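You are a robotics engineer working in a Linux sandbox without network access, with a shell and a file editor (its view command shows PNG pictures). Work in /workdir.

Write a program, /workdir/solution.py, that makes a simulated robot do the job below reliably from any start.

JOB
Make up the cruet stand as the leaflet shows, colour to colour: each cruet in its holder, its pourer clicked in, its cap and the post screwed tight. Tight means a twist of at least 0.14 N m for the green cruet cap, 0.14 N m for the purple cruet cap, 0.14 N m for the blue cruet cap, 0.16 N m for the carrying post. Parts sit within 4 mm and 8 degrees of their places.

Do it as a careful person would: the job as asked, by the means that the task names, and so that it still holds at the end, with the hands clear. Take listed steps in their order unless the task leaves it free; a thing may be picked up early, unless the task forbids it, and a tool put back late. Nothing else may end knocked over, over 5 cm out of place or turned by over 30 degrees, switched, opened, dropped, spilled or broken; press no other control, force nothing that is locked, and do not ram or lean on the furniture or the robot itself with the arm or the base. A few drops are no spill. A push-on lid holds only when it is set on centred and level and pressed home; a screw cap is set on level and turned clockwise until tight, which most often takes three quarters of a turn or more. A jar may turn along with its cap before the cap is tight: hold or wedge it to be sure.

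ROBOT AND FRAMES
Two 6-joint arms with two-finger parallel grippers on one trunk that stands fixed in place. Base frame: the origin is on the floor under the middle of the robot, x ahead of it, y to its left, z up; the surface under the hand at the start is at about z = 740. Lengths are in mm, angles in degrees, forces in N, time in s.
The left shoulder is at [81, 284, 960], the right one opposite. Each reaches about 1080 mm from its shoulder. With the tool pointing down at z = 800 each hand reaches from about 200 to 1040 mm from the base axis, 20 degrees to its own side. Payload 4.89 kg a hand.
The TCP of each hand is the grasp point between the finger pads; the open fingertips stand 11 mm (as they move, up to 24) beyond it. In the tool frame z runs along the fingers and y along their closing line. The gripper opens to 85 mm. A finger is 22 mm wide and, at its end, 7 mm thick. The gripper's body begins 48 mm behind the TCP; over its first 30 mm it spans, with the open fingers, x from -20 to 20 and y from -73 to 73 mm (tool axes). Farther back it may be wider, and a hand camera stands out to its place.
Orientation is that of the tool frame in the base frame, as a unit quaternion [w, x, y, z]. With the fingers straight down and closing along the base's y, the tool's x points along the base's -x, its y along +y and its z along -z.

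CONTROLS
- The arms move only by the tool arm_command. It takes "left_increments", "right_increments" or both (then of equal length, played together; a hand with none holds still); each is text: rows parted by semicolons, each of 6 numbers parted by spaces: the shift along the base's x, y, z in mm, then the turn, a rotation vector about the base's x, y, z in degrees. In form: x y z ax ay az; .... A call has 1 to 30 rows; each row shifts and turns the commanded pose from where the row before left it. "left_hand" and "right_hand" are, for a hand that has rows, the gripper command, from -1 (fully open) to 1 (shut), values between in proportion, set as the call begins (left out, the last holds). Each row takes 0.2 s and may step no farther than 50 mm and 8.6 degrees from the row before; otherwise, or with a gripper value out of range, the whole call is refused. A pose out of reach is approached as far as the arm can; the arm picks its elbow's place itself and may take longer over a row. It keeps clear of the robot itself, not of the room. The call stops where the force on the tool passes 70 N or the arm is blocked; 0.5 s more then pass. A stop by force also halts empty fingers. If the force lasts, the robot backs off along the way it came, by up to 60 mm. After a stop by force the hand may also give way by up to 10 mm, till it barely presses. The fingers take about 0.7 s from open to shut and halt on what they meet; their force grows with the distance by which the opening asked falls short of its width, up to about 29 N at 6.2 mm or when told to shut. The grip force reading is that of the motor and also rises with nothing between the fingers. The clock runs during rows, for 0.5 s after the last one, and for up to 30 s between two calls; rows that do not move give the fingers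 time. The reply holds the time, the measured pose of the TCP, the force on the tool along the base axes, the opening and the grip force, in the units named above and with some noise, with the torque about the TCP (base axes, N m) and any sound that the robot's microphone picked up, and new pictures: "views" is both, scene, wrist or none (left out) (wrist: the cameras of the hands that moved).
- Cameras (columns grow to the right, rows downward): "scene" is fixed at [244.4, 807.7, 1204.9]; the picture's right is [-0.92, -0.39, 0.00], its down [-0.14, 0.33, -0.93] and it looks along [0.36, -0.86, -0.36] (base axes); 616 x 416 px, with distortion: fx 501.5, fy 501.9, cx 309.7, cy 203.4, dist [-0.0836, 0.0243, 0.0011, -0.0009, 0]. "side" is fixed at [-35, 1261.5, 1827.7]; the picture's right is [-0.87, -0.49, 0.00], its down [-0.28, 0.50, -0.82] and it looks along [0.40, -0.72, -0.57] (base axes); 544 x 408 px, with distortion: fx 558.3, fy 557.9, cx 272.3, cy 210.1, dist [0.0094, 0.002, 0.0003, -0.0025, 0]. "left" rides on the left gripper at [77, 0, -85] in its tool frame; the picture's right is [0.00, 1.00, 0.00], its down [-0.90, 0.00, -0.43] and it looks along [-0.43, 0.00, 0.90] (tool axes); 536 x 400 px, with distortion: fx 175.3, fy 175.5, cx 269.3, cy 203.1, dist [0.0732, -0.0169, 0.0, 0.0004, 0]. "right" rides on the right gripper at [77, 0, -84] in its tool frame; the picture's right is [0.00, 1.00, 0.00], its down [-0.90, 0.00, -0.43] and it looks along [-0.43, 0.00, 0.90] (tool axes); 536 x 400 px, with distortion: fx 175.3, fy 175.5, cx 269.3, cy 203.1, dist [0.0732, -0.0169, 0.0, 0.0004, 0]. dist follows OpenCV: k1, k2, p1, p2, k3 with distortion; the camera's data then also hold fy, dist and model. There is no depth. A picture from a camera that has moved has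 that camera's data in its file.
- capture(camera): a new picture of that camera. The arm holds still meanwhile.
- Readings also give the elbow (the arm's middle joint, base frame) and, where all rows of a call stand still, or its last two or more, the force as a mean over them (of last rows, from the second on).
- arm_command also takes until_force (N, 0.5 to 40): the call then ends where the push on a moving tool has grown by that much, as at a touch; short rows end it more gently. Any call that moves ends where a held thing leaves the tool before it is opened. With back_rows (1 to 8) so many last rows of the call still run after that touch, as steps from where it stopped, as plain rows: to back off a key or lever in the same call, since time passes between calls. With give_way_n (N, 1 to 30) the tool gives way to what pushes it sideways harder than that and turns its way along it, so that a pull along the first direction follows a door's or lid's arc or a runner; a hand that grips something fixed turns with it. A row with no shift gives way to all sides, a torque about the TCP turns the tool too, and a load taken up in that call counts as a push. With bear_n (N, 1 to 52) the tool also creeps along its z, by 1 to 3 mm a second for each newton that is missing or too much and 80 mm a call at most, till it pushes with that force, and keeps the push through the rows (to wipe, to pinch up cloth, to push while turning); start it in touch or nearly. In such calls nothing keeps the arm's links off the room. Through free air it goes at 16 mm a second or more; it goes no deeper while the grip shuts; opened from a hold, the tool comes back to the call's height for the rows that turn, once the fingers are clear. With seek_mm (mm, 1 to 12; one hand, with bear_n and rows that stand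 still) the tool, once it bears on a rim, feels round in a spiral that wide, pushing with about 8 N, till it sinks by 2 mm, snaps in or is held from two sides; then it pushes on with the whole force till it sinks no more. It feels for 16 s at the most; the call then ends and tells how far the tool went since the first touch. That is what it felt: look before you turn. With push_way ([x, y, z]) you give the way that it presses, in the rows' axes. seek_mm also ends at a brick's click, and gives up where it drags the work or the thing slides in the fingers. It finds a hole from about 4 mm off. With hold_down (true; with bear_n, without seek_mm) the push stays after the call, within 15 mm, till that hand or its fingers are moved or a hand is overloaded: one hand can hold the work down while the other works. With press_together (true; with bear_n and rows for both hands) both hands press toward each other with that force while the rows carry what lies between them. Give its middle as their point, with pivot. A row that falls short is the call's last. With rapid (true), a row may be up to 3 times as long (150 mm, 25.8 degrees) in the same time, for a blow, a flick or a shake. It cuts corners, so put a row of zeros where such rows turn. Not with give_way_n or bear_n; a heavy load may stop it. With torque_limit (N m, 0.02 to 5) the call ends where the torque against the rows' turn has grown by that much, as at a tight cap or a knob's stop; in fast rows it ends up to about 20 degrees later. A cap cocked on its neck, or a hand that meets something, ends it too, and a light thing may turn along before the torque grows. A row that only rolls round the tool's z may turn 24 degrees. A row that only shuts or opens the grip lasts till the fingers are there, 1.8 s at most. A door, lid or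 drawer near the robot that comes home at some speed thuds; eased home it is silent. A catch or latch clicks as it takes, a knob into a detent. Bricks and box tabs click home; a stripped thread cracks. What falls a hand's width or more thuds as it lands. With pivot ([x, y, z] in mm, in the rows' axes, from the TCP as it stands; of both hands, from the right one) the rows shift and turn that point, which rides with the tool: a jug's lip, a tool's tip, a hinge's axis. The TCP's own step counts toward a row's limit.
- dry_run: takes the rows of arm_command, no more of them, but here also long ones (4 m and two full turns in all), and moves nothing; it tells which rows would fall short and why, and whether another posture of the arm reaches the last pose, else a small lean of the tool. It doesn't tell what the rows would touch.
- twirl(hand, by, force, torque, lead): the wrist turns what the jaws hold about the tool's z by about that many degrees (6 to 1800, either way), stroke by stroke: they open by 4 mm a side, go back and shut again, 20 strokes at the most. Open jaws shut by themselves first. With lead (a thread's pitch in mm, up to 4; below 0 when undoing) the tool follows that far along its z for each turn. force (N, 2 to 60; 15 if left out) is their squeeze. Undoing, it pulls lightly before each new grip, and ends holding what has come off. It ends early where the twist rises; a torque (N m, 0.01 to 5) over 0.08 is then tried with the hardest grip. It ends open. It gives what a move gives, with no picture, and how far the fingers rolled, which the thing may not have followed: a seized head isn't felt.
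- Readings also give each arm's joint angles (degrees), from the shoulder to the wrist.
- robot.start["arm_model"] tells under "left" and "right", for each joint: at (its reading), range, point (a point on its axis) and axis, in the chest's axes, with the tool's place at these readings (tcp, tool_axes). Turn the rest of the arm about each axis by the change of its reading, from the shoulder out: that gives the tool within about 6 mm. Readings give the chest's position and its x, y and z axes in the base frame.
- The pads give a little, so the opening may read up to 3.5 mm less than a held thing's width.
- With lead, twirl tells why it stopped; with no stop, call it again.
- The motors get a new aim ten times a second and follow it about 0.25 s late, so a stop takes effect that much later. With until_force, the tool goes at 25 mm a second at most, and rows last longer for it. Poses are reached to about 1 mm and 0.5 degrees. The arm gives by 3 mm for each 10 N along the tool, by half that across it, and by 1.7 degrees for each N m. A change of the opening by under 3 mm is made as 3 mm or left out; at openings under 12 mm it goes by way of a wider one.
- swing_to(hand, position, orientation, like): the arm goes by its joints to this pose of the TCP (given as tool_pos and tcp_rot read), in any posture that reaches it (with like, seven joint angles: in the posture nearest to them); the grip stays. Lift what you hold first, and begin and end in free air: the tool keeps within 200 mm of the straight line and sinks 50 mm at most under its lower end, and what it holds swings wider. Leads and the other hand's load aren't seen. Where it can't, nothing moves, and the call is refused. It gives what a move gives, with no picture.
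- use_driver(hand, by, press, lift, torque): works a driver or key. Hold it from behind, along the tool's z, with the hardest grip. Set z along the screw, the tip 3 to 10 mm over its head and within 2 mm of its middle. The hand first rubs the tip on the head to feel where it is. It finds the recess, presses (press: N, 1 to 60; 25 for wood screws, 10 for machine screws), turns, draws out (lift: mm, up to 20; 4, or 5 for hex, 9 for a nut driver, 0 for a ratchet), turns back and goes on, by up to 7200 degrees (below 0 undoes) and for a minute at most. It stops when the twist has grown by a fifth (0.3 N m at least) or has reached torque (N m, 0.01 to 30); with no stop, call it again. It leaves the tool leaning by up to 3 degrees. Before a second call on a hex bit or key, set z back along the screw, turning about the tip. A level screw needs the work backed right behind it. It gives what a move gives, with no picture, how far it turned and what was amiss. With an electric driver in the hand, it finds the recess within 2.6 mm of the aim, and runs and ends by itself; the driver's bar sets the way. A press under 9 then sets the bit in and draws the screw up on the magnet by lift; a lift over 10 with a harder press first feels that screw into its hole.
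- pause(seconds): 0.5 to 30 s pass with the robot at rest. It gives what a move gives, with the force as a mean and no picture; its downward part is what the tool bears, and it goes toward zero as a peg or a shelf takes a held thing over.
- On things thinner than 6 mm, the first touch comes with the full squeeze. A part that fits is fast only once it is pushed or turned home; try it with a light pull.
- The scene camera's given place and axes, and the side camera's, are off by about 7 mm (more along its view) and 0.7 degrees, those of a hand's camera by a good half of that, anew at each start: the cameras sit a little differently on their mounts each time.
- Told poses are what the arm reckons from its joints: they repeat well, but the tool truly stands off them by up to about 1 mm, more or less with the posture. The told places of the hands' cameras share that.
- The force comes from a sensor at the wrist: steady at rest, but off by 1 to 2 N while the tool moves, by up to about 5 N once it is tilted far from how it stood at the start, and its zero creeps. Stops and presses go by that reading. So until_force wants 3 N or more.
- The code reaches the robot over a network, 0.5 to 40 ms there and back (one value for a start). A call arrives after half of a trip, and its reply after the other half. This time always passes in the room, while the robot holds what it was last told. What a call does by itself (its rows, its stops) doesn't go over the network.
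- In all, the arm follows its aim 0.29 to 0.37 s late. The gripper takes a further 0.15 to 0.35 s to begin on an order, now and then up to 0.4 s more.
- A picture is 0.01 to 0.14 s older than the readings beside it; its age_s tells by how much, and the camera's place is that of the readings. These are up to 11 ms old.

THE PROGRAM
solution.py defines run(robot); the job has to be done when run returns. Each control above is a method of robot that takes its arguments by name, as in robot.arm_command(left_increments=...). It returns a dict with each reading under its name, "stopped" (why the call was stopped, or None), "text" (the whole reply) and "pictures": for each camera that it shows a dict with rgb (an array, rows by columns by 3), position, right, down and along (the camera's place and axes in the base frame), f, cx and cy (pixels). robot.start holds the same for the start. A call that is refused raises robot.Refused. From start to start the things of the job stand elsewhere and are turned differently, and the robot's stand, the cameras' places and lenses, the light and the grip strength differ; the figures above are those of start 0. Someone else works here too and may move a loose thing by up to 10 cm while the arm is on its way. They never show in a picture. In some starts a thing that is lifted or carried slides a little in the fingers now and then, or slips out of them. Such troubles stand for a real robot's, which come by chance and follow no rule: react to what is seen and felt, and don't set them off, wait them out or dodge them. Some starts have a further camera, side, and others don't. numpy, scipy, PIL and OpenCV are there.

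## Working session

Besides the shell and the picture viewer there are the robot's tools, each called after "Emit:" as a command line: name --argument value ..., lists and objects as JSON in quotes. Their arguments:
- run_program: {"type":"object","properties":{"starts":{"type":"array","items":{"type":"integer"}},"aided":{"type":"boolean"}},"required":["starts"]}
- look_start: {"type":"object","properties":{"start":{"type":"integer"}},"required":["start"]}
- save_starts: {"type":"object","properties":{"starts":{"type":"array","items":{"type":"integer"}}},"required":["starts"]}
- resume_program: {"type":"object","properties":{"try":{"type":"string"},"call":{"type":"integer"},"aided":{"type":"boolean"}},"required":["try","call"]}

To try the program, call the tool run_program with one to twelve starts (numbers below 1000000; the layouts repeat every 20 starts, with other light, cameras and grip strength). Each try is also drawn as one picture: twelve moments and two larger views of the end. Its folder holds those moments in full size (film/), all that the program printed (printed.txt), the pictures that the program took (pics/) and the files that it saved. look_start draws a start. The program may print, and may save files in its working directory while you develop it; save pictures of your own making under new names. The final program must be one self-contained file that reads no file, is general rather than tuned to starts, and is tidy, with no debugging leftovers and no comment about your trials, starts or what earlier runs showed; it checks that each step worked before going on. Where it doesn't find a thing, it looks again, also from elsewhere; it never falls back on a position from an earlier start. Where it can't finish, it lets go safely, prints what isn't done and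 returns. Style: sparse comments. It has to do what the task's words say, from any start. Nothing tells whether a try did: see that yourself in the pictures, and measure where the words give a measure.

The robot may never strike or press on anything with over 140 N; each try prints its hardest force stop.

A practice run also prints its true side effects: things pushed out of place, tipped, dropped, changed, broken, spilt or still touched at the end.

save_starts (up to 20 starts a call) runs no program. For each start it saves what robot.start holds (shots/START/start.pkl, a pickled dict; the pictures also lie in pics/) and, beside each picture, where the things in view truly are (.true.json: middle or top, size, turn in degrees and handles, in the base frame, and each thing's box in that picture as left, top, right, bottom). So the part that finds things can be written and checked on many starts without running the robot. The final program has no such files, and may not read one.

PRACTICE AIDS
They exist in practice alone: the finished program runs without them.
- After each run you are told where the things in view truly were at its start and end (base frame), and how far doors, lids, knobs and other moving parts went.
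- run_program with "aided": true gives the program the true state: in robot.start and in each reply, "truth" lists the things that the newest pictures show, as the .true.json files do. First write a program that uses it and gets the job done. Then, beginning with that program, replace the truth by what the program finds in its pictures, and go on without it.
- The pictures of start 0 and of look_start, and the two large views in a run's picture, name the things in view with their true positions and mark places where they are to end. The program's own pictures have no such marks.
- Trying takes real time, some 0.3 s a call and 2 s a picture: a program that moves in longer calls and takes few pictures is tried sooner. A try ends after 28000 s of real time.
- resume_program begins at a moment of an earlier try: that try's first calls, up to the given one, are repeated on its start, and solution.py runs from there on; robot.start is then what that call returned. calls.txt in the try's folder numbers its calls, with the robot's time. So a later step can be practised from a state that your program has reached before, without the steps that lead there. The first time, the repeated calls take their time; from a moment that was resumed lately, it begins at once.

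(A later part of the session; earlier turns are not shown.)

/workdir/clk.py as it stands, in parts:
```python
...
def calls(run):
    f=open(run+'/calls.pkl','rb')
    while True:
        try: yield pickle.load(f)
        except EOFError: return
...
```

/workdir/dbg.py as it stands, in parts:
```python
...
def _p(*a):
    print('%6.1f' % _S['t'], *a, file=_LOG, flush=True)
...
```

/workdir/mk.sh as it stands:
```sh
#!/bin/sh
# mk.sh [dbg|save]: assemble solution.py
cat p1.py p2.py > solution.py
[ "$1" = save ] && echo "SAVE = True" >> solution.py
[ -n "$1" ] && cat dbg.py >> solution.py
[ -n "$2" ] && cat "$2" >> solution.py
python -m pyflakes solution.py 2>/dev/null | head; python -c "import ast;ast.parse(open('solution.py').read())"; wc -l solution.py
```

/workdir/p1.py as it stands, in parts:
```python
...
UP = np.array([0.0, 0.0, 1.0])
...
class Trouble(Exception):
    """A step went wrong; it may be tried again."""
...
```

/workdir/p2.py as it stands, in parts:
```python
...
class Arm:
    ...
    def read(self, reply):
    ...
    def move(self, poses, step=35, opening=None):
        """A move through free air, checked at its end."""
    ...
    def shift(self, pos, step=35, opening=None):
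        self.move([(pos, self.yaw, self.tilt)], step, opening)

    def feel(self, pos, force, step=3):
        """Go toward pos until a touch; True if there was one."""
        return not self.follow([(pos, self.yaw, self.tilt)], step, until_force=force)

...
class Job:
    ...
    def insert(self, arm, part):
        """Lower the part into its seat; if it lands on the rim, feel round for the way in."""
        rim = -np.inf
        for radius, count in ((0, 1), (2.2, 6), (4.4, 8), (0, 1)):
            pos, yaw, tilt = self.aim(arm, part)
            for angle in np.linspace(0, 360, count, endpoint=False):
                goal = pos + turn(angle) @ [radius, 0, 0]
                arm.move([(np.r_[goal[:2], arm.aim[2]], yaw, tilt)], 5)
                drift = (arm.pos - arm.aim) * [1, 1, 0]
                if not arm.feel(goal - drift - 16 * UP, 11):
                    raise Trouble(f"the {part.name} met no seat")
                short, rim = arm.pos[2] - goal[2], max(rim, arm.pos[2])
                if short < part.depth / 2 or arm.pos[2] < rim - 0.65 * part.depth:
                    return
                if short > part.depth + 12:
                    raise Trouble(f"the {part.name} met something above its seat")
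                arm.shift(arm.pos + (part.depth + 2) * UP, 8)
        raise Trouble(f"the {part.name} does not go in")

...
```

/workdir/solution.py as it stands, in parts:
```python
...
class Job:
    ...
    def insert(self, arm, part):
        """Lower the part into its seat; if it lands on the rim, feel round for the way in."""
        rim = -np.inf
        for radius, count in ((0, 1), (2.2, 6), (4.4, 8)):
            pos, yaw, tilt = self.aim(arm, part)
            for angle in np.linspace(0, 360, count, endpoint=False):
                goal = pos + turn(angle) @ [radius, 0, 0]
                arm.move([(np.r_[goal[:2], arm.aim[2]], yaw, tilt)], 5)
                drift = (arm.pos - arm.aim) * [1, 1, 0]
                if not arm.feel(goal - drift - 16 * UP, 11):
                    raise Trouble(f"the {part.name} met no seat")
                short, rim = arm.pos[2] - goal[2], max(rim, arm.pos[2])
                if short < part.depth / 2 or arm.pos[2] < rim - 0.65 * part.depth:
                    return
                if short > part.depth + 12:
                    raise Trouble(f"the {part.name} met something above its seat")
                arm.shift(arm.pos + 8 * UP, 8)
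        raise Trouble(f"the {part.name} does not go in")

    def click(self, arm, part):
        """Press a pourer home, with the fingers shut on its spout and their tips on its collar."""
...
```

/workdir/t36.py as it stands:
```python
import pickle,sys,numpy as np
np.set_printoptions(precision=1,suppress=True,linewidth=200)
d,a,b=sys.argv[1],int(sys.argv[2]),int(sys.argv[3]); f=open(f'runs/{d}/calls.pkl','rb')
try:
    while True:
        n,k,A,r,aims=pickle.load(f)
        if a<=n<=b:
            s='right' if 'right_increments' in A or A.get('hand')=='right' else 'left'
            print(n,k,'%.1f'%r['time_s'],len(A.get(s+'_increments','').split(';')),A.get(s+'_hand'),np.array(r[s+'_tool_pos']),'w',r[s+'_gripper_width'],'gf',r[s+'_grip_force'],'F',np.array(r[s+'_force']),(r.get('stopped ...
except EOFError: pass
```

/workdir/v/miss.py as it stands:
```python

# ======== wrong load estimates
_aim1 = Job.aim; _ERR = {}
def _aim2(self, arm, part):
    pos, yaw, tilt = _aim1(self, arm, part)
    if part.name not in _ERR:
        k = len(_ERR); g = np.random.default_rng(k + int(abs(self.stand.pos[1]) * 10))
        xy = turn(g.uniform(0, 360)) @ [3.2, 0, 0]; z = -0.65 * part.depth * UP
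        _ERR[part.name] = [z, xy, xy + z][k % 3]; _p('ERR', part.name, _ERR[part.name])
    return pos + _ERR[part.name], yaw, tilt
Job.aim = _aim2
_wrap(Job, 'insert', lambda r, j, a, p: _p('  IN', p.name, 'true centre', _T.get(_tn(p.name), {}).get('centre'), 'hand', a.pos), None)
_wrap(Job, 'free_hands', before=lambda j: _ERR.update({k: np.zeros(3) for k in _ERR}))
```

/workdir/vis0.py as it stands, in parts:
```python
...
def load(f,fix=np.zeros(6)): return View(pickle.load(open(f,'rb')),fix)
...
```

```bash
cd /workdir && sed -n 262,313p runs/028_start555/log.txt | cut -c1-170; python t36.py 028_start555 392 424
```

```text
 614.5       fit-held blue cap [96] q 0.53 moved [ 0.  -0.   0.5] rot [0. 0. 0.] err [ 1.7  0.1 -1.7] tilt 0/0
 614.5       fit-held blue cap [96] q 0.54 moved [ 0.8  0.  -0.2] rot [-0.   1.4  0. ] err [ 0.9  0.1 -1. ] tilt 1/0
 614.5       fit stand [96] q 0.56 moved [-0.9 -0.2  0. ] rot [0.  0.  0.3] err [-0.5 -0.1 -0.9] tilt 0/0
 614.5   aim [640.6   3.5 899.3] yaw 0 tilt -0 load err [ 1.7  0.1 -1.7] tilt 0/0 base err [ 0.3  0.4 -1.4] tilt 0/0
 614.5 ERR blue cap [ -0.   -0.  -11.1]
 620.7   feel True at [641.2   3.1 899.4] from goal [ 0.1 -0.7 27.2] F [1.1 0.1 1.9]
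 624.4       fit-held blue cap [97] q 0.59 moved [0. 0. 0.] rot [0. 0. 0.] err [ 1.4 -0.3 -0.9] tilt 0/0
 624.4       fit-held blue cap [97] q 0.59 moved [0. 0. 0.] rot [0. 0. 0.] err [ 1.4 -0.3 -0.9] tilt 0/0
 624.4       fit-held blue cap [97] q 0.63 moved [ 0.5 -0.  -0.5] rot [0.  0.4 0. ] err [ 0.9 -0.3 -0.4] tilt 0/0
 624.4       fit stand [97] q 0.56 moved [-0.7 -0.6  0. ] rot [ 0.   0.  -0.1] err [-0.3 -0.4 -0.9] tilt 0/0
 624.4   aim [640.6   3.5 899.3] yaw 0 tilt 0 load err [ 1.4 -0.3 -0.9] tilt 0/0 base err [ 1.3  1.4 -1.4] tilt 0/0
 630.6   feel True at [641.8   3.5 899.3] from goal [-1.9  0.4 27.1] F [-0.4 -0.1  2.3]
 634.8   feel True at [641.7   4.6 899.5] from goal [-0.1 -0.6 27.3] F [-0.6 -0.4  1.5]
 639.0   feel True at [639.9   4.9 899.2] from goal [ 0.8  1.  27. ] F [ 0.4 -0.5  1.3]
 640.2    TRUTH vinegar cruet [639.0, 4.0, 813.0] -> [638.0, 4.0, 819.0] 1
 640.2    TRUTH blue pourer [639.0, 5.0, 875.0] -> [638.0, 5.0, 881.0] 1
 643.2    TRUTH vinegar cruet [638.0, 4.0, 820.0] -> [638.0, 4.0, 813.0] 0
 643.2    TRUTH blue pourer [638.0, 5.0, 882.0] -> [638.0, 4.0, 875.0] 0
 643.2   feel True at [639.1   3.8 899.2] from goal [ 1.   1.5 27. ] F [ 0.4 -1.   1.3]
 644.5    TRUTH vinegar cruet [638.0, 4.0, 813.0] -> [638.0, 3.0, 820.0] 1
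 644.5    TRUTH blue pourer [638.0, 4.0, 875.0] -> [637.0, 4.0, 883.0] 1
 647.4    TRUTH vinegar cruet [638.0, 2.0, 821.0] -> [638.0, 2.0, 813.0] 0
 647.4    TRUTH blue pourer [638.0, 3.0, 883.0] -> [638.0, 2.0, 875.0] 0
 647.4   feel True at [639.2   2.2 899.3] from goal [-0.6  1.8 27.1] F [ 0.7 -0.2 -0.8]
 648.7    TRUTH vinegar cruet [638.0, 2.0, 813.0] -> [638.0, 2.0, 820.0] 1
 648.7    TRUTH blue pourer [638.0, 2.0, 875.0] -> [638.0, 3.0, 883.0] 1
 651.6    TRUTH vinegar cruet [639.0, 2.0, 821.0] -> [640.0, 2.0, 813.0] 0
 651.6    TRUTH blue pourer [639.0, 2.0, 883.0] -> [640.0, 2.0, 875.0] 0
 651.6   feel True at [642.    1.5 899.2] from goal [-0.5  0.1 27. ] F [-0.2  0.3 -1.5]
 652.9    TRUTH vinegar cruet [640.0, 2.0, 813.0] -> [640.0, 1.0, 820.0] 0
 652.9    TRUTH blue pourer [640.0, 2.0, 875.0] -> [640.0, 1.0, 883.0] 0
 654.2    TRUTH vinegar cruet [640.0, 1.0, 820.0] -> [640.0, 1.0, 868.0] 0
 654.2    TRUTH blue pourer [640.0, 1.0, 883.0] -> [640.0, 1.0, 930.0] 0
 655.3       fit-held blue cap [98] q 0.87 moved [ 0. -0. -1.] rot [0. 0. 0.] err [ 1.1 -0.1 -0.7] tilt 0/0
 655.3       fit-held blue cap [98] q 0.88 moved [ 0. -0. -1.] rot [0. 0. 0.] err [ 1.1 -0.1 -0.7] tilt 0/0
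 655.3       fit-held blue cap [98] q 0.88 moved [-0. -0. -1.] rot [ 0.   0.2 -0. ] err [ 1.1 -0.1 -0.7] tilt 0/0
 655.3       fit stand [98] q 0.50 moved [-0.9 -0.4  0. ] rot [0.  0.  0.4] err [ 0.5 -0.2 -0.9] tilt 0/0
 655.3   aim [640.6   3.5 899.3] yaw 0 tilt -0 load err [ 1.1 -0.1 -1.7] tilt 0/0 base err [  1.3   0.4 -56.4] tilt 0/0
 656.5    TRUTH blue pourer [639.0, 3.0, 930.0] -> [643.0, 3.0, 931.0] 1
 660.3    TRUTH vinegar cruet [643.0, 3.0, 868.0] -> [644.0, 2.0, 832.0] 1
 660.3    TRUTH blue pourer [643.0, 3.0, 931.0] -> [643.0, 3.0, 895.0] 1
 660.3   feel True at [644.2   3.  919. ] from goal [-1.5 -0.6 46.8] F [ 0.2  0.5 -1.7]
 660.3 TROUBLE the blue cap met something above its seat call 422
 661.9    TRUTH vinegar cruet [644.0, 2.0, 832.0] -> [643.0, 4.0, 862.0] 0
 661.9    TRUTH blue pourer [643.0, 3.0, 895.0] -> [642.0, 4.0, 924.0] 0
 663.2    TRUTH vinegar cruet [643.0, 4.0, 862.0] -> [643.0, 4.0, 868.0] 0
 663.2    TRUTH blue pourer [642.0, 4.0, 924.0] -> [643.0, 4.0, 930.0] 0
 668.3    TRUTH dark soy cruet [552.0, -46.0, 812.0] -> [543.0, -44.0, 816.0] 12
 668.3    TRUTH vinegar cruet [643.0, 4.0, 868.0] -> [617.0, -58.0, 812.0] 0
 668.3    TRUTH purple pourer [552.0, -46.0, 875.0] -> [530.0, -39.0, 877.0] 12
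 668.3    TRUTH blue pourer [643.0, 4.0, 930.0] -> [617.0, -58.0, 875.0] 0
 670.9   feel False at [ 410.5 -149.9  787. ] from goal [ 0.3  0.1 -0.6] F [0.7 0.3 0.8]
392 arm_command 614.5 17 None [640.    3.2 953.8] w 33.5 gf 41.7 F [-0.1  0.   0.3] 
394 arm_command 615.6 2 None [640.1   3.1 953.8] w 33.5 gf 42.0 F [-0.1  0.   0.2] 
395 arm_command 620.7 29 None [641.2   3.1 899.4] w 33.5 gf 42.4 F [1.1 0.1 1.9] stopped in row 23 (right hand): the force on the tool changed by as mu
396 arm_command 622.0 3 None [640.3   3.1 907. ] w 33.5 gf 41.9 F [-0.1  0.5 -0.4] 
397 arm_command 623.3 3 None [640.2   2.7 954.6] w 33.5 gf 42.1 F [0.6 0.  0.4] 
398 arm_command 624.4 2 None [639.7   3.8 954.6] w 33.5 gf 41.8 F [0.1 0.6 0. ] 
400 arm_command 625.6 2 None [641.9   3.8 954.6] w 33.5 gf 41.4 F [0.3 0.6 0.3] 
401 arm_command 630.6 29 None [641.8   3.5 899.3] w 33.5 gf 41.6 F [-0.4 -0.1  2.3] stopped in row 23 (right hand): the force on the tool changed by as mu
402 arm_command 631.9 3 None [641.5   3.4 907.6] w 33.5 gf 41.4 F [-0.1 -0.1  0.3] 
403 arm_command 633.0 2 None [641.6   5.5 907.3] w 33.5 gf 41.8 F [-0.5 -0.4  0.3] 
404 arm_command 634.8 13 None [641.7   4.6 899.5] w 33.2 gf 41.7 F [-0.6 -0.4  1.5] stopped in row 6 (right hand): the force on the tool changed by as muc
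405 arm_command 636.1 3 None [641.8   5.4 907.6] w 33.2 gf 42.1 F [-0.2 -0.1  0.1] 
406 arm_command 637.1 2 None [639.9   6.8 907.6] w 33.2 gf 42.1 F [ 1.1 -0.1  0.5] 
407 arm_command 639.0 13 None [639.9   4.9 899.2] w 33.2 gf 41.6 F [ 0.4 -0.5  1.3] stopped in row 6 (right hand): the force on the tool changed by as muc
408 arm_command 640.2 3 None [639.4   5.5 906.2] w 33.2 gf 41.9 F [ 1.  -1.3 -3.6] 
409 arm_command 641.3 2 None [638.7   4.6 906.5] w 33.2 gf 41.9 F [ 1.9 -0.9 -2. ] 
410 arm_command 643.2 13 None [639.1   3.8 899.2] w 33.2 gf 42.0 F [ 0.4 -1.   1.3] stopped in row 7 (right hand): the force on the tool changed by as muc
411 arm_command 644.5 3 None [638.7   4.1 907. ] w 33.2 gf 41.9 F [ 0.5  0.1 -3. ] 
412 arm_command 645.5 2 None [639.2   2.7 907.5] w 33.2 gf 41.8 F [ 1.3  2.8 -2.1] 
413 arm_command 647.4 13 None [639.2   2.2 899.3] w 33.2 gf 42.0 F [ 0.7 -0.2 -0.8] stopped in row 7 (right hand): the force on the tool changed by as muc
414 arm_command 648.7 3 None [639.2   2.7 906.9] w 33.2 gf 41.6 F [ 0.9  1.6 -3. ] 
415 arm_command 649.8 2 None [640.9   1.7 907.1] w 33.2 gf 42.2 F [-0.4  2.  -2. ] 
416 arm_command 651.6 13 None [642.    1.5 899.2] w 33.2 gf 41.8 F [-0.2  0.3 -1.5] stopped in row 6 (right hand): the force on the tool changed by as muc
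417 arm_command 652.9 3 None [641.2   1.3 906.9] w 33.2 gf 42.3 F [ 0.5  2.  -3.2] 
418 arm_command 654.2 3 None [641.8   1.3 954.9] w 33.2 gf 41.6 F [ 0.5  0.1 -2. ] 
419 arm_command 655.3 2 None [640.5   3.  954.8] w 32.9 gf 42.4 F [ 0.8  0.2 -3.2] 
421 arm_command 656.5 2 None [644.3   3.3 955. ] w 32.9 gf 41.9 F [-0.6 -0.2 -2. ] 
422 arm_command 660.3 29 None [644.2   3.  919. ] w 32.9 gf 42.1 F [ 0.2  0.5 -1.7] stopped in row 16 (right hand): the force on the tool changed by as mu
423 arm_command 661.9 5 None [644.    3.8 948.3] w 32.9 gf 41.6 F [ 0.5  0.5 -2.5] 
424 arm_command 663.2 2 None [643.9   3.8 954.4] w 32.9 gf 41.6 F [ 0.1 -0.1 -3.2] 
```

```bash
cd /workdir && cat > t37.py <<'EOF'
import pickle,glob,numpy as np
for d in sorted(glob.glob('runs/*/calls.pkl')):
    f=open(d,'rb'); C=[]
    try:
        while True: C.append(pickle.load(f))
    except Exception: pass
    out=[]
    for i in range(1,len(C)-1):
        n,k,A,r,_=C[i]
        if A.get('until_force')==11 and r.get('stopped'):
            s='right' if 'right_increments' in A else 'left'
            nx=C[i+1]
            if s+'_increments' in nx[2] and s+'_hand' not in nx[2]:
                rows=np.array([[float(x) for x in q.split()] for q in nx[2][s+'_increments'].split(';')])
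                if abs(rows[:,2].sum()-8)<0.5 and np.abs(rows[:,:2]).sum()<1:
                    out.append((round(C[i-1][3][s+'_force'][2]-nx[3][s+'_force'][2],1), round(r[s+'_tool_pos'][2])))
    if out: print(d[5:-10],out)
EOF
python t37.py
```

```text
012_start100 [(-0.9, 896), (0.5, 896)]
012_start111 [(1.2, 955)]
018_start204 [(1.0, 850), (1.1, 854), (0.8, 850)]
018_start214 [(0.7, 954)]
025_start414 [(0.8, 868), (0.6, 869), (0.0, 869), (0.6, 868), (-0.5, 868), (-0.4, 866), (0.0, 867), (0.1, 869), (0.4, 871), (0.7, 871), (0.3, 869), (-0.1, 866), (0.8, 865), (0.0, 864), (-0.1, 867), (0.5, 956)]
025_start418 [(0.2, 848), (0.5, 847)]
028_start540 [(0.8, 835), (0.8, 835), (3.0, 835), (-0.2, 835), (1.2, 835), (1.2, 835), (1.3, 835), (1.7, 834), (0.5, 834), (-0.7, 834), (2.5, 834), (-0.1, 834), (2.3, 834), (-0.4, 835), (0.4, 849), (0.4, 849), (0.0, 847), (-0.3, 853), (0.2, 853), (-0.5, 854), (-0.5, 850), (0.2, 853), (0.4, 896), (0.0, 896), (0.6, 896), (1.2, 896), (-0.1, 896), (0.6, 904), (0.5, 904), (0.4, 904), (0.2, 904), (-0.2, 903), (-0.1, 898), (0.0, 899), (0.5, 899), (0.2, 899), (-0.3, 898), (1.4, 898), (0.2, 899), (0.4, 916), (0.0, 917), (0.5, 917), (-0.8, 917), (0.1, 917), (-0.2, 917), (-0.4, 917), (0.1, 917), (0.9, 916), (-0.4, 916), (-0.1, 957)]
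028_start543 [(-0.2, 834), (0.2, 848), (-0.1, 848), (0.3, 849), (0.3, 853), (0.3, 849), (0.1, 849), (0.3, 850), (-0.1, 853), (0.3, 853), (0.4, 853), (0.2, 850), (0.3, 848), (0.5, 850), (-0.1, 892), (-0.3, 893), (0.9, 893), (-0.5, 892), (0.8, 900), (0.6, 900), (0.9, 900), (0.0, 900), (0.5, 902), (-0.4, 902), (-0.9, 898), (0.9, 898), (0.6, 898), (-0.3, 899), (0.5, 899), (1.0, 898), (0.8, 898), (0.6, 916), (0.4, 916), (1.1, 916), (0.0, 916), (1.3, 916), (-0.2, 916), (-0.3, 899), (-0.1, 917), (0.6, 956), (0.3, 956), (0.1, 956), (0.2, 956)]
028_start547 [(-0.4, 836), (0.0, 850), (0.0, 849), (0.5, 853), (-0.3, 849), (-0.1, 847), (0.1, 834), (0.0, 834), (1.4, 834), (0.7, 838), (0.9, 835), (-2.4, 834), (0.0, 834), (0.3, 848), (0.9, 896), (0.3, 896), (0.2, 896), (0.2, 896), (0.3, 896), (-0.3, 896), (0.0, 896), (0.1, 903), (0.1, 903), (0.1, 903), (-0.3, 903), (0.1, 903), (-0.1, 903), (0.2, 903), (0.5, 904), (0.1, 903), (0.8, 903), (0.6, 903), (0.7, 903), (0.4, 903), (0.3, 899), (-0.1, 900), (0.3, 900), (0.2, 900), (0.6, 900), (0.2, 899), (-0.2, 899), (0.2, 917), (0.1, 917), (0.1, 917), (0.4, 917), (0.2, 917), (0.7, 900), (0.0, 917), (0.0, 917), (0.3, 944), (0.2, 943), (0.4, 943), (0.4, 943), (-0.6, 943), (1.9, 943), (-1.2, 944), (0.1, 956), (-0.1, 956), (0.6, 956), (0.8, 956), (-0.1, 956), (0.3, 956)]
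028_start555 [(1.7, 835), (0.7, 850), (0.7, 850), (0.1, 848), (-0.3, 895), (0.6, 895), (-0.2, 895), (0.9, 902), (0.4, 902), (0.0, 903), (0.0, 903), (-0.5, 903), (0.2, 903), (-0.4, 903), (0.4, 904), (0.6, 904), (0.0, 904), (0.4, 904), (0.1, 904), (0.6, 899), (0.0, 899), (0.2, 900), (4.1, 899), (1.0, 899), (0.9, 899), (1.2, 899), (0.0, 918), (-0.5, 943), (0.2, 956), (0.2, 956), (0.2, 957), (0.3, 957)]
```

```bash
cd /workdir && python - <<'EOF'
s = open('p2.py').read()

def rep(a, b):
    global s
    assert s.count(a) == 1, (s.count(a), a)
    s = s.replace(a, b)

rep("""                drift = (arm.pos - arm.aim) * [1, 1, 0]
                if not arm.feel(goal - drift - 16 * UP, 11):
""", """                below, hanging = goal - (arm.pos - arm.aim) * [1, 1, 0] - 16 * UP, arm.force[2]
                if not arm.feel(below, 11):
""")
rep("""                arm.shift(arm.pos + (part.depth + 2) * UP, 8)
""", """                arm.shift(arm.pos + 8 * UP, 8)
                if arm.force[2] < hanging - 2 and arm.feel(below, 11):  # its seat holds it back, so it was in
                    return
""")
open('p2.py', 'w').write(s)
EOF
sed -n 598,622p p2.py; awk 'length > 120' p2.py
cat > v/pull.py <<'EOF'

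# ======== a cap draws its cruet out once, a slant grasp fails once
_ins0 = Job.insert; _PULLED = []
def _ins(self, arm, part):
    _ins0(self, arm, part)
    if part in self.caps and not _PULLED:
        _PULLED.append(part)
        for _ in range(3):
            z = arm.pos.copy(); arm.shift(arm.pos + 8 * UP, 8); f = arm.force[2]
            if f < -2: break
            arm.move([(arm.aim, arm.yaw - 12, arm.tilt)]); arm.feel(z - 10 * UP, 11); arm.move([(arm.aim, arm.yaw - 12, arm.tilt)])
        _p('PULL', part.name, arm.force)
        arm.shift(arm.pos + 50 * UP, 8)
        raise Trouble('pulled')
Job.insert = _ins
EOF
./mk.sh save v/miss.py
```

```text
        raise Trouble(f"the {part.name} could not be brought over its seat")

    def insert(self, arm, part):
        """Lower the part into its seat; if it lands on the rim, feel round for the way in."""
        rim = -np.inf
        for radius, count in ((0, 1), (2.2, 6), (4.4, 8), (0, 1)):
            pos, yaw, tilt = self.aim(arm, part)
            for angle in np.linspace(0, 360, count, endpoint=False):
                goal = pos + turn(angle) @ [radius, 0, 0]
                arm.move([(np.r_[goal[:2], arm.aim[2]], yaw, tilt)], 5)
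                below, hanging = goal - (arm.pos - arm.aim) * [1, 1, 0] - 16 * UP, arm.force[2]
                if not arm.feel(below, 11):
                    raise Trouble(f"the {part.name} met no seat")
                short, rim = arm.pos[2] - goal[2], max(rim, arm.pos[2])
                if short < part.depth / 2 or arm.pos[2] < rim - 0.65 * part.depth:
                    return
                if short > part.depth + 12:
                    raise Trouble(f"the {part.name} met something above its seat")
                arm.shift(arm.pos + 8 * UP, 8)
                if arm.force[2] < hanging - 2 and arm.feel(below, 11):  # its seat holds it back, so it was in
                    return
        raise Trouble(f"the {part.name} does not go in")

    def click(self, arm, part):
        """Press a pourer home, with the fingers shut on its spout and their tips on its collar."""
1368 solution.py
```

Emit:
run_program --starts '[543,555,547]' --aided true

```text
start 543: the program ran to its end; ended at 1203 s after 591 calls; force stops 0; side effects: none; picture: runs/029_start543/film.png
truly, at the start (base frame, mm): cruet stand middle [602.0, -11.0, 758.0], turned -99.0 degrees; light soy cruet middle [557.0, 188.0, 800.0], turned -87.0 degrees; dark soy cruet middle [553.0, 288.0, 800.0], turned -87.0 degrees; vinegar cruet middle [657.0, 193.0, 800.0], turned -87.0 degrees; green pourer middle [559.0, -188.0, 758.0], turned 87.0 degrees; green cruet cap middle [650.0, -261.0, 764.0], turned 87.0 degrees; purple pourer middle [555.0, -256.0, 758.0], turned 87.0 degrees; purple cruet cap middle [646.0, -329.0, 764.0], turned 87.0 degrees; blue pourer middle [541.0, -349.0, 755.0], turned -30.0 degrees; blue cruet cap middle [654.0, -194.0, 764.0],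 turned 87.0 degrees; carrying post middle [657.0, 298.0, 839.0], turned 93.0 degrees; cream tray middle [605.0, 240.0, 752.0], turned -87.0 degrees; leaflet middle [841.0, -6.0, 873.0], turned -89.0 degrees; orange tray middle [605.0, -259.0, 747.0], turned -93.0 degrees
truly, at the end (base frame, mm): cruet stand middle [602.0, -12.0, 758.0], turned -99.0 degrees; light soy cruet middle [582.0, 43.0, 812.0], turned -72.0 degrees; dark soy cruet middle [566.0, -56.0, 812.0], turned -131.0 degrees; vinegar cruet middle [660.0, -21.0, 812.0], turned -102.0 degrees; green cruet cap middle [582.0, 43.0, 874.0], turned 84.0 degrees; purple pourer middle [566.0, -56.0, 875.0], turned 55.0 degrees; purple cruet cap middle [566.0, -56.0, 874.0], turned 85.0 degrees; blue pourer middle [660.0, -21.0, 875.0], turned 37.0 degrees; blue cruet cap middle [660.0, -21.0, 874.0], turned 77.0 degrees; carrying post middle [602.0, -12.0, 851.0], turned 98.0 degrees; orange tray middle [605.0, -259.0, 747.0], turned -93.0 degrees; cream tray middle [605.0, 240.0, 752.0], turned -87.0 degrees
The blue cap stands a twist of 0.44 N m.
The green cap stands a twist of 0.26 N m.
the purple cap met something above its seat
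The purple cap stands a twist of 0.20 N m.
The post stands a twist of 0.25 N m.
The cruet stand is made up.

start 555: the program ran to its end; ended at 1176 s after 566 calls; force stops 0; side effects: none; picture: runs/029_start555/film.png
truly, at the start (base frame, mm): cruet stand middle [581.0, 2.0, 758.0], turned -90.0 degrees; light soy cruet middle [565.0, 201.0, 800.0], turned -92.0 degrees; dark soy cruet middle [569.0, 301.0, 800.0], turned -92.0 degrees; vinegar cruet middle [665.0, 197.0, 800.0], turned -92.0 degrees; green pourer middle [566.0, -193.0, 758.0], turned 82.0 degrees; green cruet cap middle [651.0, -274.0, 764.0], turned 82.0 degrees; purple pourer middle [556.0, -261.0, 758.0], turned 82.0 degrees; purple cruet cap middle [641.0, -341.0, 764.0], turned 82.0 degrees; blue pourer middle [527.0, -316.0, 755.0], turned 55.0 degrees; blue cruet cap middle [660.0, -206.0, 764.0], turned 82.0 degrees; carrying post middle [674.0, 302.0, 839.0], turned 88.0 degrees; orange tray middle [606.0, -268.0, 747.0], turned -98.0 degrees; cream tray middle [617.0, 249.0, 752.0], turned -92.0 degrees
truly, at the end (base frame, mm): cruet stand middle [581.0, 3.0, 758.0], turned -90.0 degrees; light soy cruet middle [553.0, 53.0, 812.0], turned -63.0 degrees; dark soy cruet middle [552.0, -47.0, 812.0], turned -123.0 degrees; vinegar cruet middle [639.0, 2.0, 812.0], turned -93.0 degrees; green pourer middle [553.0, 53.0, 875.0], turned 107.0 degrees; green cruet cap middle [553.0, 53.0, 874.0], turned 48.0 degrees; purple pourer middle [552.0, -47.0, 875.0], turned 47.0 degrees; purple cruet cap middle [552.0, -47.0, 874.0], turned 76.0 degrees; blue pourer middle [639.0, 2.0, 875.0], turned 100.0 degrees; blue cruet cap middle [639.0, 2.0,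 874.0], turned 47.0 degrees; carrying post middle [581.0, 3.0, 851.0], turned 93.0 degrees; orange tray middle [606.0, -268.0, 747.0], turned -98.0 degrees; cream tray middle [617.0, 249.0, 752.0], turned -92.0 degrees
the green cruet met something above its seat
The blue cap stands a twist of 0.27 N m.
The green cap stands a twist of 0.21 N m.
The purple cap stands a twist of 0.21 N m.
The post stands a twist of 0.25 N m.
The cruet stand is made up.

start 547: the program ran to its end; ended at 1312 s after 664 calls; force stops 0; side effects: none; picture: runs/029_start547/film.png
truly, at the start (base frame, mm): cruet stand middle [599.0, -62.0, 758.0], turned -89.0 degrees; light soy cruet middle [557.0, 143.0, 800.0], turned -89.0 degrees; dark soy cruet middle [556.0, 243.0, 800.0], turned -89.0 degrees; vinegar cruet middle [657.0, 144.0, 800.0], turned -89.0 degrees; green pourer middle [571.0, -233.0, 758.0], turned 85.0 degrees; green cruet cap middle [660.0, -308.0, 764.0], turned 85.0 degrees; purple pourer middle [566.0, -301.0, 758.0], turned 85.0 degrees; purple cruet cap middle [655.0, -376.0, 764.0], turned 85.0 degrees; blue pourer middle [465.0, -434.0, 751.0], turned -23.0 degrees; blue cruet cap middle [666.0, -241.0, 764.0], turned 85.0 degrees; carrying post middle [660.0, 249.0, 839.0], turned 91.0 degrees; cream tray middle [606.0, 193.0, 752.0], turned -89.0 degrees; orange tray middle [615.0, -305.0, 747.0], turned -95.0 degrees; leaflet middle [863.0, -98.0, 873.0], turned -87.0 degrees
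truly, at the end (base frame, mm): cruet stand middle [599.0, -62.0, 758.0], turned -89.0 degrees; light soy cruet middle [569.0, -12.0, 812.0], turned -61.0 degrees; dark soy cruet middle [571.0, -113.0, 812.0], turned -121.0 degrees; vinegar cruet middle [657.0, -61.0, 812.0], turned -91.0 degrees; green pourer middle [569.0, -12.0, 875.0], turned 110.0 degrees; green cruet cap middle [569.0, -12.0, 874.0], turned 53.0 degrees; purple cruet cap middle [571.0, -113.0, 874.0], turned 88.0 degrees; blue cruet cap middle [657.0, -61.0, 874.0], turned 49.0 degrees; carrying post middle [599.0, -62.0, 851.0], turned 96.0 degrees; orange tray middle [615.0, -305.0, 747.0], turned -95.0 degrees; cream tray middle [606.0, 193.0, 752.0], turned -89.0 degrees
the green cruet met something above its seat
the blue cap met something above its seat
The blue cap stands a twist of 0.25 N m.
The green cap stands a twist of 0.27 N m.
The purple cap stands a twist of 0.22 N m.
The post stands a twist of 0.25 N m.
The cruet stand is made up.
```

```bash
cd /workdir && python t37.py | tail -3 | tr ')' '\n' | grep -E "\(([2-9])\.|029" | tr '\n' ' '; echo; grep -n "TROUBLE\|TRUTH" runs/029_start543/log.txt | head -30; ./mk.sh save v/pull.py
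```

```text
029_start543 [(0.5, 834 029_start547 [(1.0, 834 029_start555 [(0.3, 835 , (3.1, 899 , (4.4, 900 
206: 456.4    TRUTH blue pourer [411.0, -154.0, 752.0] -> [422.0, -154.0, 752.0] 90
286: 621.0    TRUTH blue cruet cap [662.0, -19.0, 881.0] -> [661.0, -20.0, 880.0] 0
333: 863.7 TROUBLE the purple cap met something above its seat call 490
1370 solution.py
```

Emit:
run_program --starts '[561,564]' --aided true

```text
start 561: the program ran to its end; ended at 2141 s after 1148 calls; force stops 0; side effects: none; picture: runs/030_start561/film.png
truly, at the start (base frame, mm): cruet stand middle [619.0, -10.0, 758.0], turned -90.0 degrees; light soy cruet middle [606.0, 230.0, 800.0], turned -108.0 degrees; dark soy cruet middle [636.0, 325.0, 800.0], turned -108.0 degrees; vinegar cruet middle [701.0, 200.0, 800.0], turned -108.0 degrees; green pourer middle [605.0, -197.0, 758.0], turned 90.0 degrees; green cruet cap middle [700.0, -265.0, 764.0], turned 90.0 degrees; purple pourer middle [605.0, -265.0, 758.0], turned 90.0 degrees; purple cruet cap middle [700.0, -333.0, 764.0], turned 90.0 degrees; blue pourer middle [563.0, -286.0, 755.0], turned -70.0 degrees; blue cruet cap middle [700.0, -197.0, 764.0], turned 90.0 degrees; carrying post middle [738.0, 298.0, 839.0], turned 72.0 degrees; orange tray middle [655.0, -265.0, 747.0], turned -90.0 degrees; leaflet middle [930.0, -15.0, 873.0], turned -90.0 degrees; cream tray middle [669.0, 263.0, 752.0], turned -108.0 degrees
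truly, at the end (base frame, mm): cruet stand middle [619.0, -10.0, 758.0], turned -90.0 degrees; light soy cruet middle [590.0, 40.0, 812.0], turned -62.0 degrees; dark soy cruet middle [590.0, -61.0, 812.0], turned -122.0 degrees; vinegar cruet middle [411.0, -11.0, 762.0], turned -180.0 degrees; green pourer middle [590.0, 40.0, 875.0], turned 117.0 degrees; green cruet cap middle [590.0, 40.0, 874.0], turned 88.0 degrees; purple pourer middle [590.0, -61.0, 875.0], turned 58.0 degrees; purple cruet cap middle [590.0, -61.0, 874.0], turned 86.0 degrees; blue pourer middle [411.0, -73.0, 762.0], turned 0.0 degrees; blue cruet cap middle [410.0, -147.0, 760.0], turned 75.0 degrees; carrying post middle [619.0, -10.0, 851.0], turned 77.0 degrees; orange tray middle [655.0, -272.0, 747.0], turned -91.0 degrees; cream tray middle [669.0, 263.0, 752.0], turned -108.0 degrees
pulled
the blue cap met no seat
the blue cap could not be brought over its seat
the blue cap met no seat
the blue cap met no seat
the blue cap met no seat
the blue cap could not be brought over its seat
the blue cap could not be brought over its seat
the blue cap could not be brought over its seat
the blue cap could not be brought over its seat
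the blue cap met no seat
the blue cap met no seat
The green cap stands a twist of 0.21 N m.
The purple cap stands a twist of 0.28 N m.
the blue cruet is no longer where it was
the blue cruet is no longer where it was
the blue cruet is no longer where it was
the blue cruet is no longer where it was
the blue cruet is no longer where it was
the blue cruet is no longer where it was
The post stands a twist of 0.27 N m.
Not done: blue cruet, blue cap, blue pourer

start 564: the program ran to its end; ended at 1982 s after 976 calls; force stops 0; side effects: none; picture: runs/030_start564/film.png
truly, at the start (base frame, mm): cruet stand middle [783.0, -13.0, 758.0], turned -101.0 degrees; light soy cruet middle [720.0, 186.0, 800.0], turned -91.0 degrees; dark soy cruet middle [723.0, 286.0, 800.0], turned -91.0 degrees; vinegar cruet middle [820.0, 184.0, 800.0], turned -91.0 degrees; green pourer middle [718.0, -189.0, 758.0], turned 88.0 degrees; green cruet cap middle [810.0, -260.0, 764.0], turned 88.0 degrees; purple pourer middle [715.0, -257.0, 758.0], turned 88.0 degrees; purple cruet cap middle [808.0, -328.0, 764.0], turned 88.0 degrees; blue pourer middle [501.0, -296.0, 751.0], turned 158.0 degrees; blue cruet cap middle [813.0, -192.0, 764.0], turned 88.0 degrees; carrying post middle [828.0, 289.0, 839.0], turned 89.0 degrees; orange tray middle [765.0, -259.0, 747.0], turned -92.0 degrees; cream tray middle [771.0, 235.0, 752.0], turned -91.0 degrees
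truly, at the end (base frame, mm): cruet stand middle [783.0, -13.0, 758.0], turned -101.0 degrees; light soy cruet middle [764.0, 41.0, 812.0], turned -73.0 degrees; dark soy cruet middle [746.0, -57.0, 812.0], turned -133.0 degrees; vinegar cruet middle [514.0, -152.0, 762.0], turned 179.0 degrees; green pourer middle [764.0, 41.0, 875.0], turned 87.0 degrees; green cruet cap middle [764.0, 41.0, 874.0], turned 56.0 degrees; purple pourer middle [746.0, -57.0, 875.0], turned 56.0 degrees; purple cruet cap middle [746.0, -57.0, 874.0], turned 85.0 degrees; blue pourer middle [513.0, -215.0, 762.0], turned -1.0 degrees; blue cruet cap middle [577.0, -149.0, 760.0], turned 60.0 degrees; carrying post middle [783.0, -13.0, 851.0], turned 96.0 degrees
pulled
the blue cap met no seat
the blue cap met no seat
the blue cap met no seat
the blue cap met no seat
the blue cap met no seat
the blue cap met no seat
the blue cap met no seat
the blue cap met no seat
the blue cap met no seat
the blue cap met no seat
the blue cap met no seat
The green cap stands a twist of 0.22 N m.
The purple cap stands a twist of 0.23 N m.
the blue cruet is no longer where it was
the blue cruet is no longer where it was
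the blue cruet is no longer where it was
the blue cruet is no longer where it was
the blue cruet is no longer where it was
the blue cruet is no longer where it was
The post stands a twist of 0.24 N m.
Not done: blue cruet, blue cap, blue pourer
```

```bash
cd /workdir && grep -n "TROUBLE\|TRUTH\|MOUNT\|PULL\|took\|heard" runs/030_start561/log.txt | sed -n '18,90p' | cut -c1-170
```

```text
173: 403.2 MOUNT blue cap call 267
184: 419.5   took blue cap right yaw 0 tilt 0 w 34.0 load [-0.3  0.  40.9] call 280
192: 436.7    TRUTH vinegar cruet [676.0, -11.0, 813.0] -> [676.0, -11.0, 819.0] 0
193: 436.7    TRUTH blue pourer [676.0, -10.0, 875.0] -> [676.0, -10.0, 882.0] 0
194: 436.7 PULL blue cap [ 0.6  0.  -3.2]
195: 438.9    TRUTH vinegar cruet [676.0, -11.0, 819.0] -> [676.0, -11.0, 869.0] 0
196: 438.9    TRUTH blue pourer [676.0, -10.0, 882.0] -> [676.0, -10.0, 932.0] 0
197: 438.9 TROUBLE pulled call 291
198: 440.5    TRUTH vinegar cruet [676.0, -11.0, 869.0] -> [676.0, -11.0, 900.0] 0
199: 440.5    TRUTH blue pourer [676.0, -10.0, 932.0] -> [676.0, -11.0, 962.0] 0
200: 445.7    TRUTH dark soy cruet [591.0, -60.0, 812.0] -> [585.0, -69.0, 816.0] 12
201: 445.7    TRUTH vinegar cruet [676.0, -11.0, 900.0] -> [680.0, -127.0, 773.0] 99
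202: 445.7    TRUTH purple pourer [591.0, -60.0, 875.0] -> [579.0, -80.0, 876.0] 12
203: 445.7    TRUTH blue pourer [676.0, -11.0, 962.0] -> [701.0, -185.0, 763.0] 99
204: 445.7    TRUTH orange tray [655.0, -265.0, 747.0] -> [655.0, -272.0, 747.0] 0
205: 445.7     heard: thud
208: 450.9    TRUTH blue cruet cap [411.0, -149.0, 761.0] -> [413.0, -151.0, 760.0] 0
216: 476.1   took blue cap right yaw 0 tilt 0 w 33.7 load [ 0.2 -0.2 40.3] call 314
229: 497.6 TROUBLE the blue cap met no seat call 325
241: 538.8   took blue cap right yaw 0 tilt 0 w 33.3 load [ 0.6  0.2 39.6] call 351
265: 571.3 TROUBLE the blue cap could not be brought over its seat call 374
277: 620.5   took blue cap right yaw 0 tilt 0 w 33.3 load [ 0.6  0.  39.6] call 402
296: 649.7 TROUBLE the blue cap met no seat call 419
308: 691.0   took blue cap right yaw 0 tilt 0 w 33.3 load [ 0.4 -0.  40.6] call 445
321: 712.3 TROUBLE the blue cap met no seat call 456
331: 751.4   took blue cap right yaw 0 tilt 0 w 33.3 load [ 1.1  0.1 40.5] call 480
337: 764.7 TROUBLE the blue cap met no seat call 485
347: 803.9   took blue cap right yaw 0 tilt 0 w 33.3 load [ 1.1 -0.1 40.4] call 509
369: 834.1 TROUBLE the blue cap could not be brought over its seat call 530
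381: 883.2   took blue cap right yaw 0 tilt 0 w 32.7 load [ 0.2  0.  39.4] call 558
404: 913.5 TROUBLE the blue cap could not be brought over its seat call 579
417: 964.5   took blue cap right yaw 0 tilt 0 w 32.7 load [-0.1 -0.1 40.2] call 609
440: 994.6 TROUBLE the blue cap could not be brought over its seat call 630
452:1043.3   took blue cap right yaw 0 tilt 0 w 32.7 load [-0.7  0.  40. ] call 658
474:1073.2 TROUBLE the blue cap could not be brought over its seat call 679
485:1121.9   took blue cap right yaw 0 tilt 0 w 32.7 load [ 0.5 -0.  40. ] call 707
502:1151.0 TROUBLE the blue cap met no seat call 724
512:1190.0   took blue cap right yaw 0 tilt 0 w 32.7 load [-0.1  0.  40.6] call 748
518:1203.3 TROUBLE the blue cap met no seat call 753
523:1218.2 MOUNT green cap call 760
533:1231.7   took green cap right yaw 30 tilt 0 w 34.0 load [-0.2 -0.1 39.4] call 773
557:1295.1    TRUTH dark soy cruet [585.0, -69.0, 816.0] -> [590.0, -60.0, 812.0] 0
558:1295.1    TRUTH purple pourer [579.0, -80.0, 877.0] -> [590.0, -60.0, 875.0] 0
564:1358.5 MOUNT purple cap call 822
573:1376.8   took purple cap right yaw 0 tilt 0 w 34.0 load [-0.  -0.1 41.1] call 835
585:1479.6 MOUNT blue cruet call 865
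594:1527.8   took blue cruet right yaw -70 tilt 0 w 45.2 load [53.5 -0.   3.2] call 889
595:1529.5    TRUTH blue pourer [702.0, -186.0, 763.0] -> [702.0, -186.0, 817.0] 99
596:1534.1    TRUTH blue pourer [702.0, -186.0, 817.0] -> [411.0, -72.0, 817.0] 99
597:1535.4    TRUTH blue pourer [411.0, -72.0, 817.0] -> [411.0, -72.0, 806.0] 99
598:1537.9    TRUTH blue pourer [411.0, -72.0, 806.0] -> [411.0, -72.0, 764.0] 99
600:1539.3    TRUTH blue pourer [411.0, -72.0, 764.0] -> [411.0, -73.0, 757.0] 99
602:1540.5    TRUTH vinegar cruet [411.0, -11.0, 767.0] -> [411.0, -10.0, 762.0] 90
603:1540.5    TRUTH blue pourer [411.0, -73.0, 757.0] -> [411.0, -73.0, 762.0] 90
609:1559.6 TROUBLE the blue cruet is no longer where it was call 907
617:1601.5   took blue cruet right yaw -90 tilt 0 w 44.9 load [54.2 -0.  12. ] call 925
618:1602.8    TRUTH blue pourer [411.0, -73.0, 762.0] -> [411.0, -73.0, 812.0] 90
619:1606.3    TRUTH blue pourer [411.0, -74.0, 812.0] -> [411.0, -74.0, 770.0] 90
621:1607.9    TRUTH blue pourer [411.0, -74.0, 770.0] -> [411.0, -74.0, 763.0] 90
628:1628.8 TROUBLE the blue cruet is no longer where it was call 943
636:1671.0   took blue cruet right yaw -90 tilt 0 w 44.9 load [54.9 -0.1 11.6] call 961
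637:1672.3    TRUTH blue pourer [412.0, -74.0, 762.0] -> [412.0, -74.0, 812.0] 90
638:1675.8    TRUTH blue pourer [411.0, -74.0, 812.0] -> [412.0, -74.0, 770.0] 90
640:1677.3    TRUTH blue pourer [412.0, -74.0, 770.0] -> [412.0, -74.0, 763.0] 90
647:1697.1 TROUBLE the blue cruet is no longer where it was call 978
655:1739.0   took blue cruet right yaw -90 tilt 0 w 45.2 load [55.2 -0.3 11.6] call 996
656:1740.3    TRUTH blue pourer [412.0, -74.0, 762.0] -> [412.0, -74.0, 812.0] 90
657:1743.8    TRUTH blue pourer [411.0, -75.0, 812.0] -> [411.0, -75.0, 770.0] 90
659:1745.3    TRUTH blue pourer [411.0, -75.0, 770.0] -> [411.0, -75.0, 763.0] 90
666:1765.1 TROUBLE the blue cruet is no longer where it was call 1013
674:1805.9   took blue cruet right yaw -90 tilt 0 w 45.2 load [53.9 -0.3 11.9] call 1031
675:1807.1    TRUTH blue pourer [411.0, -75.0, 763.0] -> [411.0, -75.0, 813.0] 90
676:1810.6    TRUTH blue pourer [411.0, -73.0, 813.0] -> [411.0, -73.0, 771.0] 90
```

```bash
cd /workdir && grep -n "TROUBLE\|TRUTH\|MOUNT\|PULL\|took\|heard" runs/030_start564/log.txt | sed -n '18,90p' | cut -c1-170
```

```text
169: 420.2     heard: snap
172: 429.1 MOUNT blue cap call 267
183: 446.4   took blue cap right yaw 0 tilt 0 w 34.1 load [ 0.4  0.  40.4] call 280
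191: 464.6    TRUTH vinegar cruet [841.0, -23.0, 812.0] -> [840.0, -23.0, 819.0] 0
192: 464.6    TRUTH blue pourer [841.0, -23.0, 875.0] -> [840.0, -23.0, 881.0] 0
193: 464.6 PULL blue cap [ 0.2 -0.6 -3.6]
194: 466.9    TRUTH vinegar cruet [840.0, -23.0, 819.0] -> [841.0, -23.0, 868.0] 0
195: 466.9    TRUTH blue pourer [840.0, -23.0, 881.0] -> [841.0, -23.0, 930.0] 0
196: 466.9 TROUBLE pulled call 291
197: 468.6    TRUTH vinegar cruet [841.0, -23.0, 868.0] -> [840.0, -24.0, 898.0] 0
198: 468.6    TRUTH blue pourer [841.0, -23.0, 930.0] -> [841.0, -23.0, 960.0] 0
199: 473.7    TRUTH dark soy cruet [746.0, -58.0, 812.0] -> [738.0, -52.0, 816.0] 12
200: 473.7    TRUTH vinegar cruet [840.0, -24.0, 898.0] -> [856.0, -138.0, 777.0] 91
201: 473.7    TRUTH purple pourer [746.0, -58.0, 875.0] -> [727.0, -45.0, 877.0] 12
202: 473.7    TRUTH blue pourer [841.0, -23.0, 960.0] -> [910.0, -167.0, 776.0] 91
203: 473.7     heard: thud
206: 479.1    TRUTH blue cruet cap [574.0, -151.0, 763.0] -> [580.0, -155.0, 760.0] 0
215: 506.1   took blue cap right yaw 0 tilt 0 w 34.1 load [ 0.3 -0.2 40.2] call 314
221: 519.9 TROUBLE the blue cap met no seat call 319
234: 563.6   took blue cap right yaw 0 tilt 0 w 34.1 load [ 0.6  0.1 40.2] call 345
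240: 577.4 TROUBLE the blue cap met no seat call 350
251: 618.7   took blue cap right yaw 0 tilt 0 w 34.1 load [ 0.5 -0.2 39. ] call 374
257: 632.4 TROUBLE the blue cap met no seat call 379
268: 672.6   took blue cap right yaw 0 tilt 0 w 34.1 load [ 1.1 -0.  40. ] call 403
274: 686.3 TROUBLE the blue cap met no seat call 408
285: 726.3   took blue cap right yaw 0 tilt 0 w 34.1 load [ 0.5  0.2 40.2] call 432
291: 740.2 TROUBLE the blue cap met no seat call 437
302: 780.7   took blue cap right yaw 0 tilt 0 w 34.1 load [ 0.9 -0.1 40.1] call 461
308: 794.5 TROUBLE the blue cap met no seat call 466
319: 835.7   took blue cap right yaw 0 tilt 0 w 34.1 load [ 0.2  0.1 40.3] call 490
325: 849.5 TROUBLE the blue cap met no seat call 495
337: 892.5   took blue cap right yaw 0 tilt 0 w 34.1 load [ 1.1 -0.  39.6] call 521
343: 906.1 TROUBLE the blue cap met no seat call 526
354: 946.4   took blue cap right yaw 0 tilt 0 w 34.1 load [ 0.4 -0.2 40. ] call 550
361: 960.3 TROUBLE the blue cap met no seat call 555
374:1003.0   took blue cap right yaw 0 tilt 0 w 34.1 load [ 1.  -0.2 40.1] call 581
380:1016.9 TROUBLE the blue cap met no seat call 586
391:1057.7   took blue cap right yaw 0 tilt 0 w 34.1 load [ 0.9 -0.2 40.7] call 610
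397:1071.5 TROUBLE the blue cap met no seat call 615
400:1087.2 MOUNT green cap call 622
410:1101.6   took green cap right yaw 30 tilt 0 w 34.1 load [ 0.5  0.1 40.2] call 635
417:1146.0    TRUTH dark soy cruet [738.0, -52.0, 815.0] -> [745.0, -58.0, 812.0] 0
418:1146.0    TRUTH purple pourer [729.0, -44.0, 876.0] -> [745.0, -58.0, 875.0] 0
424:1217.5 MOUNT purple cap call 671
433:1236.3   took purple cap right yaw 0 tilt 0 w 34.1 load [-0.1  0.1 39.8] call 684
445:1346.3 MOUNT blue cruet call 715
454:1394.6   took blue cruet right yaw -29 tilt 0 w 45.3 load [55.4  0.  11.6] call 739
455:1396.4    TRUTH blue pourer [911.0, -167.0, 776.0] -> [911.0, -167.0, 826.0] 91
456:1401.7    TRUTH blue pourer [911.0, -167.0, 826.0] -> [515.0, -212.0, 825.0] 92
457:1403.2    TRUTH blue pourer [515.0, -212.0, 825.0] -> [515.0, -213.0, 810.0] 92
458:1405.8    TRUTH blue pourer [515.0, -213.0, 810.0] -> [515.0, -213.0, 768.0] 92
460:1407.3    TRUTH blue pourer [515.0, -213.0, 768.0] -> [515.0, -213.0, 762.0] 91
467:1428.2 TROUBLE the blue cruet is no longer where it was call 757
475:1471.3   took blue cruet right yaw 90 tilt 0 w 45.3 load [-29.2   0.1  11.3] call 775
476:1472.7    TRUTH blue pourer [515.0, -213.0, 763.0] -> [514.0, -213.0, 811.0] 90
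477:1476.3    TRUTH blue pourer [513.0, -213.0, 811.0] -> [513.0, -213.0, 770.0] 90
479:1478.0    TRUTH blue pourer [513.0, -213.0, 770.0] -> [514.0, -213.0, 763.0] 90
486:1498.8 TROUBLE the blue cruet is no longer where it was call 792
494:1542.8   took blue cruet right yaw -90 tilt 0 w 45.3 load [79.9  0.  12.2] call 810
495:1544.2    TRUTH blue pourer [512.0, -213.0, 763.0] -> [512.0, -213.0, 812.0] 90
496:1547.8    TRUTH blue pourer [511.0, -213.0, 812.0] -> [512.0, -213.0, 770.0] 90
498:1549.5    TRUTH blue pourer [512.0, -213.0, 770.0] -> [512.0, -213.0, 763.0] 90
505:1570.2 TROUBLE the blue cruet is no longer where it was call 827
513:1614.1   took blue cruet right yaw 89 tilt 0 w 45.0 load [-80.2  -0.   12.1] call 845
514:1615.5    TRUTH blue pourer [512.0, -213.0, 762.0] -> [512.0, -213.0, 812.0] 90
515:1619.2    TRUTH blue pourer [515.0, -214.0, 812.0] -> [515.0, -214.0, 771.0] 90
517:1620.9    TRUTH blue pourer [515.0, -214.0, 771.0] -> [515.0, -214.0, 763.0] 90
524:1641.6 TROUBLE the blue cruet is no longer where it was call 862
532:1684.8   took blue cruet right yaw -90 tilt 0 w 45.3 load [80.2  0.4 11.7] call 880
533:1686.2    TRUTH blue pourer [514.0, -214.0, 763.0] -> [513.0, -214.0, 812.0] 90
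534:1689.8    TRUTH blue pourer [512.0, -213.0, 812.0] -> [513.0, -214.0, 771.0] 90
536:1691.5    TRUTH blue pourer [513.0, -214.0, 771.0] -> [513.0, -214.0, 763.0] 90
543:1712.2 TROUBLE the blue cruet is no longer where it was call 897
```

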